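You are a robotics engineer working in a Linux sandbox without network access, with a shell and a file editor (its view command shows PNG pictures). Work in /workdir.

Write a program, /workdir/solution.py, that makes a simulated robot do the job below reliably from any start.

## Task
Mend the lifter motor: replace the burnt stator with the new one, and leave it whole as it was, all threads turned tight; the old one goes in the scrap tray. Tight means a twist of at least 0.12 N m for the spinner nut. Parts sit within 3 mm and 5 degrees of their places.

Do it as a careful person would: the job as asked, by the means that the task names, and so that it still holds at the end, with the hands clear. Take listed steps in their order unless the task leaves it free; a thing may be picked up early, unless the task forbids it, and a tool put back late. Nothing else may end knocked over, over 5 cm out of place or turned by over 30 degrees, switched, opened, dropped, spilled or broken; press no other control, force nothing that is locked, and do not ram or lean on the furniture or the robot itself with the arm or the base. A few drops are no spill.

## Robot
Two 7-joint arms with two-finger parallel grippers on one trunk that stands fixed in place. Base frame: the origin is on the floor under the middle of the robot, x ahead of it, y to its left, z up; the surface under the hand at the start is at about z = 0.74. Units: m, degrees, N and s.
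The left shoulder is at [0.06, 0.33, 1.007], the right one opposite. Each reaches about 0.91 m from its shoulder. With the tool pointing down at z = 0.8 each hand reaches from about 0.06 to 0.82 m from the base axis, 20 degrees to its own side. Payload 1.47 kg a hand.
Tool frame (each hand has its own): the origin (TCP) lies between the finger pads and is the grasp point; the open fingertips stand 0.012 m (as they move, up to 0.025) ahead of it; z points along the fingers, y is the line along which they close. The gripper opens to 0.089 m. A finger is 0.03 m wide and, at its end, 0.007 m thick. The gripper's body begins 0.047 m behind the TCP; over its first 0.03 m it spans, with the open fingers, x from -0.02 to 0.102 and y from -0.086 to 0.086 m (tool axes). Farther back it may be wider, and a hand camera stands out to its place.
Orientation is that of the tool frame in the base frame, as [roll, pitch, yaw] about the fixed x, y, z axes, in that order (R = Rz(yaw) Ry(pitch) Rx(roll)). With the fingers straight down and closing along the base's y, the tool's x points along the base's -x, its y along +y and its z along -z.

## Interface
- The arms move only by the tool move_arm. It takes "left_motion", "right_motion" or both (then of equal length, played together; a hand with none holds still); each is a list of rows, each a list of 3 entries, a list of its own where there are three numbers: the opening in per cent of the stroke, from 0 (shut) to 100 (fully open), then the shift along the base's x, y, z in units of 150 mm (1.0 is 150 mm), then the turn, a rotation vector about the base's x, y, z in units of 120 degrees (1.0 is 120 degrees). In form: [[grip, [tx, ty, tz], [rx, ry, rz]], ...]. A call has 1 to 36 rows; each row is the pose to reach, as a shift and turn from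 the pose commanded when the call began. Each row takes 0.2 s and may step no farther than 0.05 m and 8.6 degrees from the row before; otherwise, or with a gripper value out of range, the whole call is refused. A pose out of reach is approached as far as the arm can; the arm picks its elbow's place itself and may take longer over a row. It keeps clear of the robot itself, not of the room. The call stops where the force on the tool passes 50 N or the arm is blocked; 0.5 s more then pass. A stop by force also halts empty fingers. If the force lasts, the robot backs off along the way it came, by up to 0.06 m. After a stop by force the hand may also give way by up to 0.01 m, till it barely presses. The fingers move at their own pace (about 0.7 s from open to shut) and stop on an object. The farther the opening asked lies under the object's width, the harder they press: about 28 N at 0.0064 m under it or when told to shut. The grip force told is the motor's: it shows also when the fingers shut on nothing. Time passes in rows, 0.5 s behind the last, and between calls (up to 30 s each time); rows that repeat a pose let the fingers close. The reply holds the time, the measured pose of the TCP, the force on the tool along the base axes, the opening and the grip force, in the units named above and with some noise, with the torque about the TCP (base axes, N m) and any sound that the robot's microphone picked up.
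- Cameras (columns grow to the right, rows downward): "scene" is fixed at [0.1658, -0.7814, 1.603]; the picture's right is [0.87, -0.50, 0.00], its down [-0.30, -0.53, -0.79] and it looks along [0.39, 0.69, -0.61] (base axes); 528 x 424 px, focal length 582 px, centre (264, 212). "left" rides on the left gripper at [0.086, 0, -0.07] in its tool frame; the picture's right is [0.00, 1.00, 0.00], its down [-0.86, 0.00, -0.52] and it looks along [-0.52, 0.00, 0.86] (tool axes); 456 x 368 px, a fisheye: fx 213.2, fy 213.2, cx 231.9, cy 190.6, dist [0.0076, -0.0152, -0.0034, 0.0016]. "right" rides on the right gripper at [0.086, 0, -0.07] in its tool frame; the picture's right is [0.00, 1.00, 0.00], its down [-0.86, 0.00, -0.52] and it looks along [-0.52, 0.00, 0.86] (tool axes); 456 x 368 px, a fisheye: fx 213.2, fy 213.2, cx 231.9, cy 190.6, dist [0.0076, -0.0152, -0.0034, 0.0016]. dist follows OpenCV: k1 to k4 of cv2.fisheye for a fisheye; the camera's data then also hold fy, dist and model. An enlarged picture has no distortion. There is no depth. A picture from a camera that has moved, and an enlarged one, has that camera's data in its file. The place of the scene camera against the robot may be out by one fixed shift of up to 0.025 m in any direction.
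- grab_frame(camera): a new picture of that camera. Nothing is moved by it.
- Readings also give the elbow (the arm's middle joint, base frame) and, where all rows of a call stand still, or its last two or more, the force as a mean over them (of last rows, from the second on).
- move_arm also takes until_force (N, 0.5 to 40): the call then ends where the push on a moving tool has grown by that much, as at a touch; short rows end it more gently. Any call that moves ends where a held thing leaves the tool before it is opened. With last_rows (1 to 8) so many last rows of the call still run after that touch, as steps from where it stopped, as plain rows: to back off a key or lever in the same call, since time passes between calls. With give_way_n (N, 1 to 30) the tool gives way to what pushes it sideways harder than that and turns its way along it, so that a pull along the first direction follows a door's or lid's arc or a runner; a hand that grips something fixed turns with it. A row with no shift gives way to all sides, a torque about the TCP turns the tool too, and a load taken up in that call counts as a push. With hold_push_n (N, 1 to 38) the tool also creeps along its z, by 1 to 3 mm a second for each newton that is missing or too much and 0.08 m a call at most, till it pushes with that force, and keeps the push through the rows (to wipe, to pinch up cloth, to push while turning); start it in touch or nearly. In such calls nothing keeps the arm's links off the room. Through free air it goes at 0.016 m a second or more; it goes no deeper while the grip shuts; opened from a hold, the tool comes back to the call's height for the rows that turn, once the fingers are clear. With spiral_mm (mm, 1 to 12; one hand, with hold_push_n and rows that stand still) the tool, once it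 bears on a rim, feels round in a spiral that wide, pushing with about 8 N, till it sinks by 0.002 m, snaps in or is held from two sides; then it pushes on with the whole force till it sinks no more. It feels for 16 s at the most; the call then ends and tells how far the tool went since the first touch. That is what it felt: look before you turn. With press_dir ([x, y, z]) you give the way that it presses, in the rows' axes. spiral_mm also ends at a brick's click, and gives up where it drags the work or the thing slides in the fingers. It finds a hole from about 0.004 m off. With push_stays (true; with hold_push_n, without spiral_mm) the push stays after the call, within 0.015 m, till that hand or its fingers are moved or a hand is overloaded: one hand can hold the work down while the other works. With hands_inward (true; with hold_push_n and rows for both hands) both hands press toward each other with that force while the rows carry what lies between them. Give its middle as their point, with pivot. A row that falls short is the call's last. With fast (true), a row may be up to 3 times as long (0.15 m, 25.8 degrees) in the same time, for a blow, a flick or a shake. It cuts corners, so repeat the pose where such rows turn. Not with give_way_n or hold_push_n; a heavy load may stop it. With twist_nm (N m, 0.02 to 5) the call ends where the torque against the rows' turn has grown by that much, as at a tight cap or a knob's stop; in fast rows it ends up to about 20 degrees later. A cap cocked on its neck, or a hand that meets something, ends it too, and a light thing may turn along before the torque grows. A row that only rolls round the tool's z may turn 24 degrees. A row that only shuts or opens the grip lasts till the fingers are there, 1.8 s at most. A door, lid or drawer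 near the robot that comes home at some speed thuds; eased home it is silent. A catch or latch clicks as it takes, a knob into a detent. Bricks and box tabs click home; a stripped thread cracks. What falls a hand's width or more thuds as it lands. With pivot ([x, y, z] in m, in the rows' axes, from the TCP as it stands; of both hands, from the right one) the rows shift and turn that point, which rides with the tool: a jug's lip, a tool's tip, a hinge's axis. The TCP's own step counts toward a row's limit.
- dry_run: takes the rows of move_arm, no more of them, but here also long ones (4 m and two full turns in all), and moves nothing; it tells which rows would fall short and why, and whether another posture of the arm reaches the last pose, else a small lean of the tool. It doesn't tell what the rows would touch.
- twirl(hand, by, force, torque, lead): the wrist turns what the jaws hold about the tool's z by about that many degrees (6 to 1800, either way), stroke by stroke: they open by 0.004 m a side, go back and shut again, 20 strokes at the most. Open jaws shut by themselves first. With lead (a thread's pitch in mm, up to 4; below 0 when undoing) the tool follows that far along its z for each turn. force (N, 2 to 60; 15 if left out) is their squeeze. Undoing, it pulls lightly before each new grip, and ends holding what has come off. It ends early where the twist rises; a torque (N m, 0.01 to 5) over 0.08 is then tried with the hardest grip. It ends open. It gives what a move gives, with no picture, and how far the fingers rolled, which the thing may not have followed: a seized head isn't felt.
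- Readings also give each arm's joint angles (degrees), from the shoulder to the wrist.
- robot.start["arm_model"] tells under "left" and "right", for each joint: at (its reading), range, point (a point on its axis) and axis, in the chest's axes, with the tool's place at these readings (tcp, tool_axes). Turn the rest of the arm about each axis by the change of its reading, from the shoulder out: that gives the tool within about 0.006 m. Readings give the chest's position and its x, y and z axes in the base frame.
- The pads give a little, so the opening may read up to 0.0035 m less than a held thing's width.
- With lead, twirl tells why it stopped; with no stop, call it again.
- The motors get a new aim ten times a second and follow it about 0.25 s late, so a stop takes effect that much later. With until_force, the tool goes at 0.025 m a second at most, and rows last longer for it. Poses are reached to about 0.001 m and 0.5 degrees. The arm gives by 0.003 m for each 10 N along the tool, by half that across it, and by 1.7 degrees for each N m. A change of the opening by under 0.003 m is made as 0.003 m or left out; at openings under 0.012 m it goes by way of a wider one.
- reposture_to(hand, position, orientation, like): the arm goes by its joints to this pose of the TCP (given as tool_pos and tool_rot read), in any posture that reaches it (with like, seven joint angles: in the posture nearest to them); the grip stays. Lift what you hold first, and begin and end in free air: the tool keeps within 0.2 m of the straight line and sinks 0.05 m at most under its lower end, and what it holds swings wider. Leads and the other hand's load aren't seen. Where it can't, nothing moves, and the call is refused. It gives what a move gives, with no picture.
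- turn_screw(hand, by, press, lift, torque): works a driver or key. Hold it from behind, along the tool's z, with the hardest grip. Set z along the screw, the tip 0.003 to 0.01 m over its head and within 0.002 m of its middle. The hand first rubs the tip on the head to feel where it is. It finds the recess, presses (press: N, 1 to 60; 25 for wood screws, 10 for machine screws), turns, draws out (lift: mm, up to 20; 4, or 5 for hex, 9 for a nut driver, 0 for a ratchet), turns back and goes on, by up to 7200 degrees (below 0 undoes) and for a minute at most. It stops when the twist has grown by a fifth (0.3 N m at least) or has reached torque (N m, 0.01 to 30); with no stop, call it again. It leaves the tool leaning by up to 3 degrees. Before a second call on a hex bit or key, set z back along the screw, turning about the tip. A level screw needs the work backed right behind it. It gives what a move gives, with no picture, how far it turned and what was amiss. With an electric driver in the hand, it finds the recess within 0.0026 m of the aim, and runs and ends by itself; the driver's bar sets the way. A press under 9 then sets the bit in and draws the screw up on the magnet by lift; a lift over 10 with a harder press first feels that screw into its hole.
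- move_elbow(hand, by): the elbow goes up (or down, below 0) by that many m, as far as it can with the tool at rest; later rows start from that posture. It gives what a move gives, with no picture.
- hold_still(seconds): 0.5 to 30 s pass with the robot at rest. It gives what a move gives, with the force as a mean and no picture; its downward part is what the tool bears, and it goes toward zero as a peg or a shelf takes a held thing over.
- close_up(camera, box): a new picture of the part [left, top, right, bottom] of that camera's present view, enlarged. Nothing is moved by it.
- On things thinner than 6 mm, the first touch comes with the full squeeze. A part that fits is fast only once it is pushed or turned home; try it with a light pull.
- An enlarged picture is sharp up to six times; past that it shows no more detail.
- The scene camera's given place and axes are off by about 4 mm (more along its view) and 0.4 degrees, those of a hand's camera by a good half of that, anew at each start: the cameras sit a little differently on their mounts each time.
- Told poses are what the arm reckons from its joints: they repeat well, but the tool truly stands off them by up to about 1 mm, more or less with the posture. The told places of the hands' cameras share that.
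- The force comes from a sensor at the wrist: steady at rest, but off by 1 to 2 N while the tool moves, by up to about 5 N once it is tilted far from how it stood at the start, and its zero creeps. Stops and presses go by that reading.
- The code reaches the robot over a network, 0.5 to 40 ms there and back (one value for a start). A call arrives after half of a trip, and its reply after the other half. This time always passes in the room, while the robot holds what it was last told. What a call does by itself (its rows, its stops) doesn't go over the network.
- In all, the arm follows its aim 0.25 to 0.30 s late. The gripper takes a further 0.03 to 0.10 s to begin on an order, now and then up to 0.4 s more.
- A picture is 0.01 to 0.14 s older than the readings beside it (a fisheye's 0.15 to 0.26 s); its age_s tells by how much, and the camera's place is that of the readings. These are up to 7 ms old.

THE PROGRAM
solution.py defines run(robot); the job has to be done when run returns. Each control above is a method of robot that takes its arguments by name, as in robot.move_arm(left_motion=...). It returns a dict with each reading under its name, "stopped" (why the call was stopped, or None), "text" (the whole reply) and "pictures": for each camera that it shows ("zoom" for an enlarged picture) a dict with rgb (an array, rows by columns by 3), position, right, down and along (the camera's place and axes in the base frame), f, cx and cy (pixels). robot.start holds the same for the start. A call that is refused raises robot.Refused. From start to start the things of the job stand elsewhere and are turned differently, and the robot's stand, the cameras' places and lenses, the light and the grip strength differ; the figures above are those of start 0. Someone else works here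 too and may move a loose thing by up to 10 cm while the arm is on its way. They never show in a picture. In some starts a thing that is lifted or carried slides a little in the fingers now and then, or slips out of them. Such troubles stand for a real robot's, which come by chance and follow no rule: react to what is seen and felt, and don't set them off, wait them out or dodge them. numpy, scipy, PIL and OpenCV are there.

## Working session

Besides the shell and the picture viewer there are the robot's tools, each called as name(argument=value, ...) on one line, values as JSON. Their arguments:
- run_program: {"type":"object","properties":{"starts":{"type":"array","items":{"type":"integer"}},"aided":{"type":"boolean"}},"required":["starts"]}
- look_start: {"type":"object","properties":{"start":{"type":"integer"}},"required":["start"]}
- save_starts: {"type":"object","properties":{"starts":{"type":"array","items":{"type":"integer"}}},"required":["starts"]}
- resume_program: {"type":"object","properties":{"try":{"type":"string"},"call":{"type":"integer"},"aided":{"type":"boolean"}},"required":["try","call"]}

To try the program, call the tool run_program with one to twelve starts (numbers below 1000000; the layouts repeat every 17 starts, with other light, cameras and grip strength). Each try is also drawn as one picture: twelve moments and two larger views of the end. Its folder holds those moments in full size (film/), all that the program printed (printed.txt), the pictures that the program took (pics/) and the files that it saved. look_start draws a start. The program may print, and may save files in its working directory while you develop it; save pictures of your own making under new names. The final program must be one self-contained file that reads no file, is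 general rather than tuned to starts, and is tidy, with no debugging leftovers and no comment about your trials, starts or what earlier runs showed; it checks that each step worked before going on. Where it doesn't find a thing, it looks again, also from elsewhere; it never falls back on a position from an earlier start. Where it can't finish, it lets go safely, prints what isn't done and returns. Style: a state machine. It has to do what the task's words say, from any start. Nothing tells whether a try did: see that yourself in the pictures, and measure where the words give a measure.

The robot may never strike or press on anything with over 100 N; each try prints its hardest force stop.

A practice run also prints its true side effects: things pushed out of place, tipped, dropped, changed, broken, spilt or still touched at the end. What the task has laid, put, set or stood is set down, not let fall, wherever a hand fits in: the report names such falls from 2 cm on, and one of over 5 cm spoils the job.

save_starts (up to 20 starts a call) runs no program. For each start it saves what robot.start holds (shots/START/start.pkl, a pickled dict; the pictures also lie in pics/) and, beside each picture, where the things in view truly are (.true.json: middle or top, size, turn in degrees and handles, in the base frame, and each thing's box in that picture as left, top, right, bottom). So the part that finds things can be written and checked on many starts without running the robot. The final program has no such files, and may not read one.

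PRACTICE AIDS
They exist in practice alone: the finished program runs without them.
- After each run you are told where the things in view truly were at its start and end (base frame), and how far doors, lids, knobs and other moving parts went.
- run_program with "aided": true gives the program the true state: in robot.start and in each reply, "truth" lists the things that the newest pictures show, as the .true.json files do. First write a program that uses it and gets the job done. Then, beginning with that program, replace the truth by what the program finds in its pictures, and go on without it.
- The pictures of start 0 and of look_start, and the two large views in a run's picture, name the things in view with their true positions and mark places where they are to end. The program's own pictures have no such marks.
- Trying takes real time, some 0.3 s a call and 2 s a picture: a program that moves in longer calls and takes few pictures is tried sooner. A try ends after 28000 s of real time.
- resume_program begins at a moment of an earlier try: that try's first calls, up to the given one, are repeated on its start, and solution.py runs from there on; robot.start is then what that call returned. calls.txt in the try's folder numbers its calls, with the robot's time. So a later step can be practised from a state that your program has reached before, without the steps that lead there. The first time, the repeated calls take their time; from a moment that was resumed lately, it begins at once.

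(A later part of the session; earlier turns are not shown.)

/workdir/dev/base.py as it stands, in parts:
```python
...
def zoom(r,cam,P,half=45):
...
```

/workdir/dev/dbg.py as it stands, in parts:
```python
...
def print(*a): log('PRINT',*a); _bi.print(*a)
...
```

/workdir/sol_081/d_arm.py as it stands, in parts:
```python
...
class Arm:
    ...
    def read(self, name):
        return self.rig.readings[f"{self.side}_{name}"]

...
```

run_program(starts=[5200,5201,5202,5203,5204,5205,5206,5207,5208,5209,5210,5211])

```text
start 5200: the program ran to its end; ended at 776 s after 284 calls; force stops 0; side effects: none; picture: runs/081_start5200/film.png
truly, at the start (base frame, m): new stator middle [0.596, -0.008, 0.761], turned -161.0 degrees; lifter propeller middle [0.64, 0.08, 0.808], turned -90.0 degrees; propeller washer middle [0.64, 0.08, 0.816], turned -90.0 degrees; motor bell middle [0.64, 0.08, 0.804], turned -90.0 degrees; spinner nut middle [0.64, 0.08, 0.832], turned -90.0 degrees; scrap tray top [0.598, -0.117, 0.758], turned 8.0 degrees; motor boom middle [0.64, 0.146, 0.774], turned -90.0 degrees; motor repair board middle [0.64, 0.08, 0.755], turned -90.0 degrees; scrap tray middle [0.598, -0.117, 0.766], turned 8.0 degrees
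truly, at the end (base frame, m): new stator middle [0.641, 0.081, 0.785], turned -150.0 degrees; lifter propeller middle [0.641, 0.081, 0.808], turned -91.0 degrees; propeller washer middle [0.64, 0.081, 0.816], turned -98.0 degrees; motor bell middle [0.64, 0.081, 0.804], turned -89.0 degrees; spinner nut middle [0.64, 0.081, 0.832], turned -26.0 degrees; burnt stator middle [0.599, -0.118, 0.765], turned -143.0 degrees; scrap tray top [0.598, -0.117, 0.758], turned 8.0 degrees; orange crew t-shirt middle [0.399, -0.5, 0.77], its own corners (two of the hem, then the upper outer ends) [[0.321, -0.479, 0.742], [0.387, -0.529, 0.745], [0.386, -0.586, 0.741], [0.343, -0.411, 0.741]], the middle of its top edge [0.497, -0.525, 0.749], 18% lying open; motor boom middle [0.64, 0.146, 0.774], turned -90.0 degrees; scrap tray middle [0.598, -0.117, 0.766], turned 8.0 degrees; motor repair board middle [0.64, 0.08, 0.755], turned -90.0 degrees; video plug middle [0.453, 0.708, 0.746], turned 90.0 degrees
The motor is mended, and the burnt stator lies in the scrap tray.

start 5201: the program ran to its end; ended at 827 s after 298 calls; force stops 0; side effects: none; picture: runs/081_start5201/film.png
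truly, at the start (base frame, m): new stator middle [0.641, 0.005, 0.761], turned -170.0 degrees; lifter propeller middle [0.64, 0.13, 0.808], turned -90.0 degrees; propeller washer middle [0.64, 0.13, 0.816], turned -90.0 degrees; motor bell middle [0.64, 0.13, 0.804], turned -90.0 degrees; spinner nut middle [0.64, 0.13, 0.832], turned -90.0 degrees; scrap tray top [0.734, -0.065, 0.758], turned -19.0 degrees; video plug middle [0.453, 0.758, 0.746], turned 90.0 degrees; scrap tray middle [0.734, -0.065, 0.766], turned -19.0 degrees; motor repair board middle [0.64, 0.13, 0.755], turned -90.0 degrees; motor boom middle [0.64, 0.196, 0.774], turned -90.0 degrees
truly, at the end (base frame, m): new stator middle [0.641, 0.13, 0.785], turned 150.0 degrees; lifter propeller middle [0.64, 0.13, 0.808], turned -92.0 degrees; propeller washer middle [0.641, 0.13, 0.816], turned -90.0 degrees; motor bell middle [0.64, 0.13, 0.804], turned -91.0 degrees; spinner nut middle [0.64, 0.13, 0.832], turned -62.0 degrees; burnt stator middle [0.736, -0.066, 0.765], turned -49.0 degrees; scrap tray top [0.734, -0.065, 0.758], turned -19.0 degrees; orange crew t-shirt middle [0.399, -0.45, 0.77], its own corners (two of the hem, then the upper outer ends) [[0.321, -0.429, 0.742], [0.387, -0.479, 0.745], [0.386, -0.536, 0.741], [0.343, -0.361, 0.741]], the middle of its top edge [0.497, -0.475, 0.749], 18% lying open; motor boom middle [0.64, 0.196, 0.774], turned -90.0 degrees; motor repair board middle [0.64, 0.13, 0.755], turned -90.0 degrees
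The motor is mended, and the burnt stator lies in the scrap tray.

start 5202: the program ran to its end; ended at 793 s after 287 calls; force stops 0; side effects: none; picture: runs/081_start5202/film.png
truly, at the start (base frame, m): new stator middle [0.596, -0.175, 0.761], turned 148.0 degrees; lifter propeller middle [0.64, 0.03, 0.808], turned -90.0 degrees; propeller washer middle [0.64, 0.03, 0.816], turned -90.0 degrees; motor bell middle [0.64, 0.03, 0.804], turned -90.0 degrees; spinner nut middle [0.64, 0.03, 0.832], turned -90.0 degrees; scrap tray top [0.704, -0.086, 0.758], turned 122.0 degrees; scrap tray middle [0.704, -0.086, 0.766], turned 122.0 degrees; motor repair board middle [0.64, 0.03, 0.755], turned -90.0 degrees; orange crew t-shirt middle [0.399, -0.55, 0.77], its own corners (two of the hem, then the upper outer ends) [[0.321, -0.529, 0.742], [0.387, -0.579, 0.745], [0.386, -0.636, 0.741], [0.343, -0.461, 0.741]], the middle of its top edge [0.497, -0.575, 0.749], 18% lying open; motor boom middle [0.64, 0.096, 0.774], turned -90.0 degrees
truly, at the end (base frame, m): new stator middle [0.64, 0.031, 0.785], turned -180.0 degrees; lifter propeller middle [0.641, 0.031, 0.808], turned -90.0 degrees; propeller washer middle [0.641, 0.03, 0.816], turned -98.0 degrees; motor bell middle [0.64, 0.03, 0.804], turned -89.0 degrees; spinner nut middle [0.64, 0.03, 0.832], turned -97.0 degrees; burnt stator middle [0.704, -0.085, 0.765], turned -88.0 degrees; scrap tray top [0.704, -0.086, 0.758], turned 122.0 degrees; orange crew t-shirt middle [0.399, -0.55, 0.77], its own corners (two of the hem, then the upper outer ends) [[0.321, -0.529, 0.742], [0.387, -0.579, 0.745], [0.386, -0.636, 0.741], [0.343, -0.461, 0.741]], the middle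 of its top edge [0.497, -0.575, 0.749], 18% lying open; motor boom middle [0.64, 0.096, 0.774], turned -90.0 degrees; video plug middle [0.453, 0.658, 0.746], turned 90.0 degrees; scrap tray middle [0.704, -0.086, 0.766], turned 122.0 degrees; motor repair board middle [0.64, 0.03, 0.755], turned -90.0 degrees
The motor is mended, and the burnt stator lies in the scrap tray.

start 5203: the program ran to its end; ended at 802 s after 315 calls; force stops 0; side effects: none; picture: runs/081_start5203/film.png
truly, at the start (base frame, m): new stator middle [0.708, 0.103, 0.761], turned 44.0 degrees; lifter propeller middle [0.74, 0.18, 0.808], turned -90.0 degrees; propeller washer middle [0.74, 0.18, 0.816], turned -90.0 degrees; motor bell middle [0.74, 0.18, 0.804], turned -90.0 degrees; spinner nut middle [0.74, 0.18, 0.832], turned -90.0 degrees; scrap tray top [0.751, -0.054, 0.754], turned -57.0 degrees; motor boom middle [0.74, 0.246, 0.774], turned -90.0 degrees
truly, at the end (base frame, m): new stator middle [0.74, 0.18, 0.785], turned 30.0 degrees; lifter propeller middle [0.74, 0.181, 0.808], turned -90.0 degrees; motor bell middle [0.74, 0.18, 0.804], turned -91.0 degrees; spinner nut middle [0.74, 0.18, 0.832], turned -74.0 degrees; burnt stator middle [0.752, -0.058, 0.76], turned -88.0 degrees; scrap tray top [0.751, -0.056, 0.754], turned -58.0 degrees; orange crew t-shirt middle [0.498, -0.4, 0.77], its own corners (two of the hem, then the upper outer ends) [[0.421, -0.379, 0.742], [0.487, -0.429, 0.745], [0.486, -0.486, 0.741], [0.443, -0.311, 0.741]], the middle of its top edge [0.597, -0.425, 0.749], 18% lying open; motor boom middle [0.74, 0.246, 0.774], turned -90.0 degrees; motor repair board middle [0.74, 0.18, 0.755], turned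 -90.0 degrees
The motor is mended, and the burnt stator lies in the scrap tray.

start 5204: the program ran to its end; ended at 836 s after 283 calls; force stops 0; side effects: none; picture: runs/081_start5204/film.png
truly, at the start (base frame, m): new stator middle [0.689, -0.028, 0.761], turned -99.0 degrees; lifter propeller middle [0.69, 0.08, 0.808], turned -90.0 degrees; propeller washer middle [0.69, 0.08, 0.816], turned -90.0 degrees; motor bell middle [0.69, 0.08, 0.804], turned -90.0 degrees; spinner nut middle [0.69, 0.08, 0.832], turned -90.0 degrees; scrap tray top [0.784, 0.0, 0.758], turned -147.0 degrees
truly, at the end (base frame, m): lifter propeller middle [0.69, 0.08, 0.808], turned -89.0 degrees; propeller washer middle [0.69, 0.08, 0.816], turned -83.0 degrees; motor bell middle [0.69, 0.08, 0.804], turned -91.0 degrees; spinner nut middle [0.69, 0.08, 0.832], turned -1.0 degrees; burnt stator middle [0.785, -0.001, 0.765], turned -117.0 degrees; scrap tray top [0.784, 0.0, 0.758], turned -147.0 degrees; orange crew t-shirt middle [0.448, -0.5, 0.77], its own corners (two of the hem, then the upper outer ends) [[0.371, -0.479, 0.742], [0.437, -0.529, 0.745], [0.436, -0.586, 0.741], [0.393, -0.411, 0.741]], the middle of its top edge [0.547, -0.525, 0.749], 18% lying open; motor boom middle [0.69, 0.146, 0.774], turned -90.0 degrees; motor repair board middle [0.69, 0.08, 0.755], turned -90.0 degrees; video plug middle [0.504, 0.708, 0.746], turned 90.0 degrees
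The motor is mended, and the burnt stator lies in the scrap tray.

start 5205: the program ran to its end; ended at 871 s after 342 calls; force stops 0; side effects: none; picture: runs/081_start5205/film.png
truly, at the start (base frame, m): new stator middle [0.682, -0.035, 0.761], turned -144.0 degrees; lifter propeller middle [0.69, 0.08, 0.808], turned -90.0 degrees; propeller washer middle [0.69, 0.08, 0.816], turned -90.0 degrees; motor bell middle [0.69, 0.08, 0.804], turned -90.0 degrees; spinner nut middle [0.69, 0.08, 0.832], turned -90.0 degrees; scrap tray top [0.773, -0.114, 0.758], turned 12.0 degrees; motor boom middle [0.69, 0.146, 0.774], turned -90.0 degrees; motor repair board middle [0.69, 0.08, 0.755], turned -90.0 degrees; orange crew t-shirt middle [0.449, -0.5, 0.77], its own corners (two of the hem, then the upper outer ends) [[0.371, -0.479, 0.742], [0.437, -0.529, 0.745], [0.436, -0.586, 0.741], [0.393, -0.411, 0.741]], the middle of its top edge [0.547, -0.525, 0.749], 18% lying open; scrap tray middle [0.773, -0.114, 0.766], turned 12.0 degrees
truly, at the end (base frame, m): lifter propeller middle [0.691, 0.08, 0.808], turned -89.0 degrees; propeller washer middle [0.691, 0.08, 0.816], turned -82.0 degrees; motor bell middle [0.69, 0.08, 0.804], turned -86.0 degrees; spinner nut middle [0.69, 0.08, 0.832], turned -106.0 degrees; burnt stator middle [0.774, -0.114, 0.765], turned -38.0 degrees; scrap tray top [0.774, -0.114, 0.758], turned 12.0 degrees; orange crew t-shirt middle [0.449, -0.5, 0.77], its own corners (two of the hem, then the upper outer ends) [[0.371, -0.479, 0.742], [0.437, -0.529, 0.745], [0.436, -0.586, 0.741], [0.393, -0.411, 0.741]], the middle of its top edge [0.547, -0.525, 0.749], 18% lying open; motor boom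 middle [0.69, 0.146, 0.774], turned -90.0 degrees; motor repair board middle [0.691, 0.08, 0.755], turned -90.0 degrees; video plug middle [0.503, 0.708, 0.746], turned 90.0 degrees
Setback while trying to pull off the bell: the bell slipped out of the fingers.
Setback while trying to fit the bell: the left arm stopped in row 5 (left hand): the held thing left the tool; the commanded pose is now the measured one.
The motor is mended, and the burnt stator lies in the scrap tray.

start 5206: the program ran to its end; ended at 882 s after 339 calls; force stops 0; side effects: none; picture: runs/081_start5206/film.png
truly, at the start (base frame, m): new stator middle [0.72, -0.189, 0.756], turned 40.0 degrees; lifter propeller middle [0.64, 0.03, 0.808], turned -90.0 degrees; propeller washer middle [0.64, 0.03, 0.816], turned -90.0 degrees; motor bell middle [0.64, 0.03, 0.804], turned -90.0 degrees; spinner nut middle [0.64, 0.03, 0.832], turned -90.0 degrees; scrap tray top [0.735, -0.081, 0.758], turned -5.0 degrees; motor boom middle [0.64, 0.096, 0.774], turned -90.0 degrees; motor repair board middle [0.64, 0.03, 0.755], turned -90.0 degrees
truly, at the end (base frame, m): new stator middle [0.64, 0.03, 0.785], turned -179.0 degrees; lifter propeller middle [0.64, 0.03, 0.808], turned -91.0 degrees; propeller washer middle [0.64, 0.03, 0.816], turned -97.0 degrees; motor bell middle [0.64, 0.03, 0.804], turned -90.0 degrees; spinner nut middle [0.64, 0.03, 0.832], turned -114.0 degrees; burnt stator middle [0.736, -0.081, 0.765], turned -36.0 degrees; scrap tray top [0.735, -0.081, 0.758], turned -5.0 degrees; orange crew t-shirt middle [0.399, -0.55, 0.77], its own corners (two of the hem, then the upper outer ends) [[0.321, -0.529, 0.742], [0.387, -0.579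, 0.745], [0.386, -0.636, 0.741], [0.343, -0.461, 0.741]], the middle of its top edge [0.497, -0.575, 0.749], 18% lying open; motor boom middle [0.64, 0.096, 0.774], turned -90.0 degrees; video plug middle [0.453, 0.658, 0.746], turned 90.0 degrees; motor repair board middle [0.64, 0.03, 0.755], turned -90.0 degrees; scrap tray middle [0.735, -0.081, 0.766], turned -5.0 degrees
The motor is mended, and the burnt stator lies in the scrap tray.

start 5207: the program ran to its end; ended at 772 s after 292 calls; force stops 0; side effects: none; picture: runs/081_start5207/film.png
truly, at the start (base frame, m): new stator middle [0.776, 0.071, 0.761], turned 101.0 degrees; lifter propeller middle [0.69, 0.08, 0.808], turned -90.0 degrees; motor bell middle [0.69, 0.08, 0.804], turned -90.0 degrees; spinner nut middle [0.69, 0.08, 0.832], turned -90.0 degrees; scrap tray top [0.727, -0.155, 0.753], turned -16.0 degrees; orange crew t-shirt middle [0.449, -0.5, 0.77], its own corners (two of the hem, then the upper outer ends) [[0.371, -0.479, 0.742], [0.437, -0.529, 0.745], [0.436, -0.586, 0.741], [0.393, -0.411, 0.741]], the middle of its top edge [0.547, -0.525, 0.749], 18% lying open; scrap tray middle [0.727, -0.156, 0.761], turned -16.0 degrees
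truly, at the end (base frame, m): lifter propeller middle [0.69, 0.081, 0.808], turned -90.0 degrees; propeller washer middle [0.69, 0.081, 0.816], turned -83.0 degrees; motor bell middle [0.69, 0.081, 0.804], turned -91.0 degrees; spinner nut middle [0.69, 0.081, 0.832], turned -90.0 degrees; burnt stator middle [0.728, -0.159, 0.759], turned -45.0 degrees; scrap tray top [0.727, -0.157, 0.753], turned -15.0 degrees; orange crew t-shirt middle [0.449, -0.5, 0.77], its own corners (two of the hem, then the upper outer ends) [[0.371, -0.479, 0.742], [0.437, -0.529, 0.745], [0.436, -0.586, 0.741], [0.393, -0.411, 0.741]], the middle of its top edge [0.547, -0.525, 0.749], 18% lying open; motor boom middle [0.69, 0.146, 0.774], turned -90.0 degrees; scrap tray middle [0.727, -0.158, 0.761], turned -15.0 degrees; motor repair board middle [0.69, 0.08, 0.755], turned -90.0 degrees; video plug middle [0.503, 0.708, 0.746], turned 90.0 degrees
The motor is mended, and the burnt stator lies in the scrap tray.

start 5208: the program ran to its end; ended at 862 s after 335 calls; force stops 0; side effects: none; picture: runs/081_start5208/film.png
truly, at the start (base frame, m): new stator middle [0.723, 0.141, 0.761], turned 149.0 degrees; lifter propeller middle [0.64, 0.13, 0.808], turned -90.0 degrees; propeller washer middle [0.64, 0.13, 0.816], turned -90.0 degrees; motor bell middle [0.64, 0.13, 0.804], turned -90.0 degrees; spinner nut middle [0.64, 0.13, 0.832], turned -90.0 degrees; scrap tray top [0.67, -0.109, 0.753], turned 133.0 degrees; motor boom middle [0.64, 0.196, 0.774], turned -90.0 degrees; scrap tray middle [0.67, -0.11, 0.761], turned 133.0 degrees; motor repair board middle [0.64, 0.13, 0.755], turned -90.0 degrees
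truly, at the end (base frame, m): new stator middle [0.641, 0.131, 0.785], turned -150.0 degrees; lifter propeller middle [0.641, 0.131, 0.808], turned -90.0 degrees; propeller washer middle [0.64, 0.131, 0.816], turned -82.0 degrees; motor bell middle [0.64, 0.131, 0.804], turned 90.0 degrees; spinner nut middle [0.64, 0.131, 0.832], turned 10.0 degrees; burnt stator middle [0.671, -0.112, 0.76], turned -83.0 degrees; scrap tray top [0.67, -0.111, 0.753], turned 133.0 degrees; orange crew t-shirt middle [0.399, -0.45, 0.77], its own corners (two of the hem, then the upper outer ends) [[0.321, -0.429, 0.742], [0.387, -0.479, 0.745], [0.386, -0.536, 0.741], [0.343, -0.361, 0.741]], the middle of its top edge [0.497, -0.475, 0.749], 18% lying open; motor boom middle [0.64, 0.196, 0.774], turned -90.0 degrees; motor repair board middle [0.64, 0.13, 0.755], turned -90.0 degrees; scrap tray middle [0.67, -0.112, 0.761], turned 133.0 degrees
Setback while trying to fit the bell: the left arm stopped in row 5 (left hand): the held thing left the tool; the commanded pose is now the measured one.
Setback while trying to fit the bell: the left arm stopped in row 8 (left hand): the held thing left the tool; the commanded pose is now the measured one.
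The motor is mended, and the burnt stator lies in the scrap tray.

start 5209: the program ran to its end; ended at 815 s after 325 calls; force stops 0; side effects: none; picture: runs/081_start5209/film.png
truly, at the start (base frame, m): new stator middle [0.745, -0.095, 0.761], turned -43.0 degrees; lifter propeller middle [0.69, 0.08, 0.808], turned -90.0 degrees; propeller washer middle [0.69, 0.08, 0.816], turned -90.0 degrees; motor bell middle [0.69, 0.08, 0.804], turned -90.0 degrees; spinner nut middle [0.69, 0.08, 0.832], turned -90.0 degrees; scrap tray top [0.784, 0.05, 0.758], turned 30.0 degrees; orange crew t-shirt middle [0.449, -0.5, 0.77], its own corners (two of the hem, then the upper outer ends) [[0.371, -0.479, 0.742], [0.437, -0.529, 0.745], [0.436, -0.586, 0.741], [0.393, -0.411, 0.741]], the middle of its top edge [0.547, -0.525, 0.749], 18% lying open; motor repair board middle [0.69, 0.08, 0.755], turned -90.0 degrees
truly, at the end (base frame, m): new stator middle [0.691, 0.081, 0.785], turned -1.0 degrees; lifter propeller middle [0.69, 0.081, 0.808], turned -90.0 degrees; propeller washer middle [0.691, 0.081, 0.816], turned -83.0 degrees; motor bell middle [0.69, 0.08, 0.804], turned -90.0 degrees; spinner nut middle [0.69, 0.08, 0.832], turned -70.0 degrees; burnt stator middle [0.786, 0.05, 0.765], turned -119.0 degrees; scrap tray top [0.784, 0.05, 0.758], turned 30.0 degrees; orange crew t-shirt middle [0.449, -0.5, 0.77], its own corners (two of the hem, then the upper outer ends) [[0.371, -0.479, 0.742], [0.437, -0.529, 0.745], [0.436, -0.586, 0.741], [0.393, -0.411, 0.741]], the middle of its top edge [0.547, -0.525, 0.749], 18% lying open; motor boom middle [0.69, 0.146, 0.774], turned -90.0 degrees; video plug middle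 [0.503, 0.708, 0.746], turned 90.0 degrees; motor repair board middle [0.69, 0.08, 0.755], turned -90.0 degrees
Setback while trying to fit the new stator: the new stator is no longer where it was.
The motor is mended, and the burnt stator lies in the scrap tray.

start 5210: the program ran to its end; ended at 768 s after 290 calls; force stops 0; side effects: none; picture: runs/081_start5210/film.png
truly, at the start (base frame, m): new stator middle [0.605, 0.034, 0.761], turned -66.0 degrees; lifter propeller middle [0.64, 0.18, 0.808], turned -90.0 degrees; propeller washer middle [0.64, 0.18, 0.816], turned -90.0 degrees; motor bell middle [0.64, 0.18, 0.804], turned -90.0 degrees; spinner nut middle [0.64, 0.18, 0.832], turned -90.0 degrees; scrap tray top [0.713, 0.096, 0.758], turned 170.0 degrees; motor boom middle [0.64, 0.246, 0.774], turned -90.0 degrees; motor repair board middle [0.64, 0.18, 0.755], turned -90.0 degrees; scrap tray middle [0.713, 0.096, 0.766], turned 170.0 degrees
truly, at the end (base frame, m): new stator middle [0.641, 0.181, 0.785], turned -60.0 degrees; lifter propeller middle [0.641, 0.181, 0.808], turned -90.0 degrees; motor bell middle [0.641, 0.181, 0.804], turned -90.0 degrees; spinner nut middle [0.641, 0.181, 0.832], turned -71.0 degrees; burnt stator middle [0.714, 0.095, 0.765], turned -174.0 degrees; scrap tray top [0.713, 0.096, 0.758], turned 170.0 degrees; orange crew t-shirt middle [0.398, -0.4, 0.77], its own corners (two of the hem, then the upper outer ends) [[0.321, -0.379, 0.742], [0.387, -0.429, 0.745], [0.386, -0.486, 0.741], [0.343, -0.311, 0.741]], the middle of its top edge [0.497, -0.425, 0.749], 18% lying open; motor boom middle [0.64, 0.246, 0.774], turned -90.0 degrees; motor repair board middle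 [0.64, 0.18, 0.755], turned -90.0 degrees; scrap tray middle [0.713, 0.096, 0.766], turned 170.0 degrees
The motor is mended, and the burnt stator lies in the scrap tray.

start 5211: the program ran to its end; ended at 850 s after 326 calls; force stops 0; side effects: none; picture: runs/081_start5211/film.png
truly, at the start (base frame, m): new stator middle [0.689, -0.152, 0.747], turned 95.0 degrees; lifter propeller middle [0.64, 0.08, 0.808], turned -90.0 degrees; propeller washer middle [0.64, 0.08, 0.816], turned -90.0 degrees; motor bell middle [0.64, 0.08, 0.804], turned -90.0 degrees; spinner nut middle [0.64, 0.08, 0.832], turned -90.0 degrees; scrap tray top [0.728, 0.124, 0.758], turned 179.0 degrees; motor boom middle [0.64, 0.146, 0.774], turned -90.0 degrees
truly, at the end (base frame, m): new stator middle [0.641, 0.08, 0.785], turned 120.0 degrees; lifter propeller middle [0.641, 0.08, 0.808], turned -89.0 degrees; propeller washer middle [0.641, 0.08, 0.816], turned -98.0 degrees; motor bell middle [0.64, 0.08, 0.804], turned -90.0 degrees; spinner nut middle [0.64, 0.08, 0.832], turned 21.0 degrees; burnt stator middle [0.73, 0.123, 0.765], turned -166.0 degrees; scrap tray top [0.728, 0.124, 0.758], turned 179.0 degrees; orange crew t-shirt middle [0.398, -0.5, 0.77], its own corners (two of the hem, then the upper outer ends) [[0.321, -0.479, 0.742], [0.387, -0.529, 0.745], [0.386, -0.586, 0.741], [0.343, -0.411, 0.741]], the middle of its top edge [0.497, -0.525, 0.749], 18% lying open; motor boom middle [0.64, 0.146, 0.774], turned -90.0 degrees; motor repair board middle [0.641, 0.08, 0.755], turned -90.0 degrees; scrap tray middle [0.728, 0.124, 0.766], turned 179.0 degrees; video plug middle [0.454, 0.708, 0.746], turned 90.0 degrees
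Setback while trying to fit the new stator: the new stator is no longer where it was.
The motor is mended, and the burnt stator lies in the scrap tray.
```

```bash
cd /workdir && cat dev/t_bev.py; ls runs/081_start5208 runs/081_start5208/film; tail -3 runs/081_start5208/calls.txt
```

```text
exec(open('/workdir/dev/off.py').read())
from multiprocessing import Pool
CS=np.array([(x,y,0.803) for x in (0.64,0.69,0.74) for y in (0.03,0.08,0.13,0.18)])
def bev(v,pose,r):
    return refine(Outline([rim(r,10,ANY,count=60)]),[v],pose,np.array([0.0001]*2+[0]*4),spans=(3,3)).support
def one(d):
    cv2.setNumThreads(1)
    fs=sorted(glob.glob(d+'/pics/*zoom.png'))
    for fn in fs[::-1][:45]:
        p=json.load(open(fn[:-3]+'json')); ax=np.array([p['right'],p['down'],p['along']])
        l=(CS+0.008*UP-p['position'])@ax.T; uv=np.array([p['cx'],p['cy']])+p['f']*l[:,:2]/l[:,2:]
        k=np.argmin(norm(uv-228))
        if norm(uv[k]-228)>90 or p['f']/l[k,2]<4000: continue
        p['rgb']=cv2.imread(fn)[:,:,::-1]; v=View(p,np.array(p['position']),None)
        f=match(HUB_OUTLINE,v,[Pose(CS[k])],0.01,np.array([0.003,0.003,0.004,0,0,0]))
        ring_=f.pose(ring(0.007,0.01,40))[None]
        if f.support>0.42 and v.shows(PROPELLER.colour,ring_).mean()>0.5:
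            c=v.project(f.pose.raised(0.01).pos); h=0.011*v.scale(f.pose.pos)
            im=cv2.warpAffine(p['rgb'][:,:,::-1].copy(),np.array([[45/h,0,45-45/h*c[0]],[0,45/h,45-45/h*c[1]]]),(90,90))
            cv2.putText(im,d.split('start')[1],(1,11),0,0.4,(255,255,255),1)
            return d[5:],round(bev(v,f.pose,4.5),2),im
    return d[5:],None,None
if __name__=='__main__':
    ds=[d for r in ('049','051','054','057','059','061','062','065') for d in sorted(glob.glob('runs/%s_*'%r))]
    R=Pool(4).map(one,ds)
    print('none',[r[0] for r in R if r[1] is None]); print(sorted([r[:2] for r in R if r[1] is not None],key=lambda r:-r[1])[:8])
    ims=[r[2] for r in R if r[2] is not None]; ims+=[np.zeros((90,90,3),np.uint8)]*(-len(ims)%14)
    cv2.imwrite('m.png',np.vstack([np.hstack(ims[i:i+14]) for i in range(0,len(ims),14)]))
runs/081_start5208:
calls.txt
film
film.png
pics
printed.txt
solution.py

runs/081_start5208/film:
00_0s.png
01_22s.png
02_41s.png
03_130s.png
04_239s.png
05_286s.png
06_338s.png
07_399s.png
08_472s.png
09_588s.png
10_716s.png
11_862s.png
333 859.0 s move_arm
334 859.0 s close_up
335 861.6 s move_arm
```

View /workdir/runs/081_start5208/film.png

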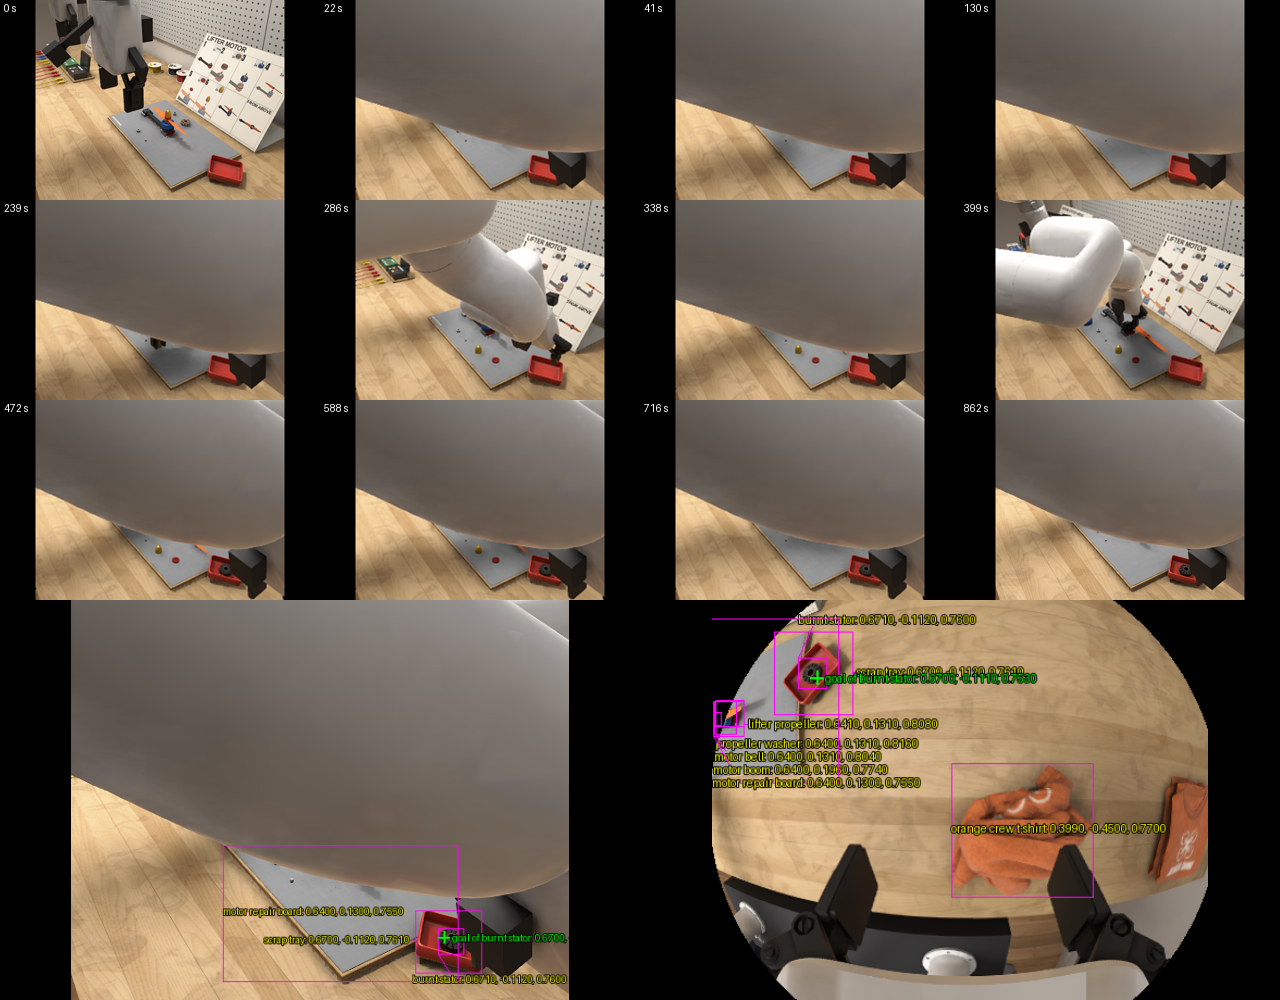

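```bash
cd /workdir && sed -i "s/for r in ('049'.*'065') for d/for r in sys.argv[1:] for d/" dev/t_bev.py && cat > dev/endview.py <<'EOF'
# endview.py RUN: hub side check + last nut view + last tray view of every try
exec(open('/workdir/dev/t_bev.py').read().split("if __name__")[0])
ds=[d for r in sys.argv[1:] for d in sorted(glob.glob('runs/%s_*'%r))]
R=Pool(2).map(one,ds); print([(r[0].split('start')[1],r[1] if r[1] is None else float(r[1])) for r in R])
cols=[]
for d,r in zip(ds,R):
    fs=sorted(glob.glob(d+'/pics/*zoom.png'))
    ims=[r[2] if r[2] is not None else np.zeros((90,90,3),np.uint8)]+[cv2.imread(f) for f in (fs[-3],fs[-1])]
    cols.append(np.hstack([cv2.resize(i,(140,140),interpolation=cv2.INTER_AREA) for i in ims]))
cols+=[0*cols[0]]*(-len(cols)%3)
cv2.imwrite('m.png',np.vstack([np.hstack(cols[i:i+3]) for i in range(0,len(cols),3)]))
EOF
python dev/endview.py 081
```

```text
[('5200', 0.1), ('5201', 0.33), ('5202', 0.15), ('5203', 0.25), ('5204', 0.1), ('5205', 0.18), ('5206', 0.28), ('5207', None), ('5208', 0.32), ('5209', 0.23), ('5210', 0.23), ('5211', 0.12)]
```

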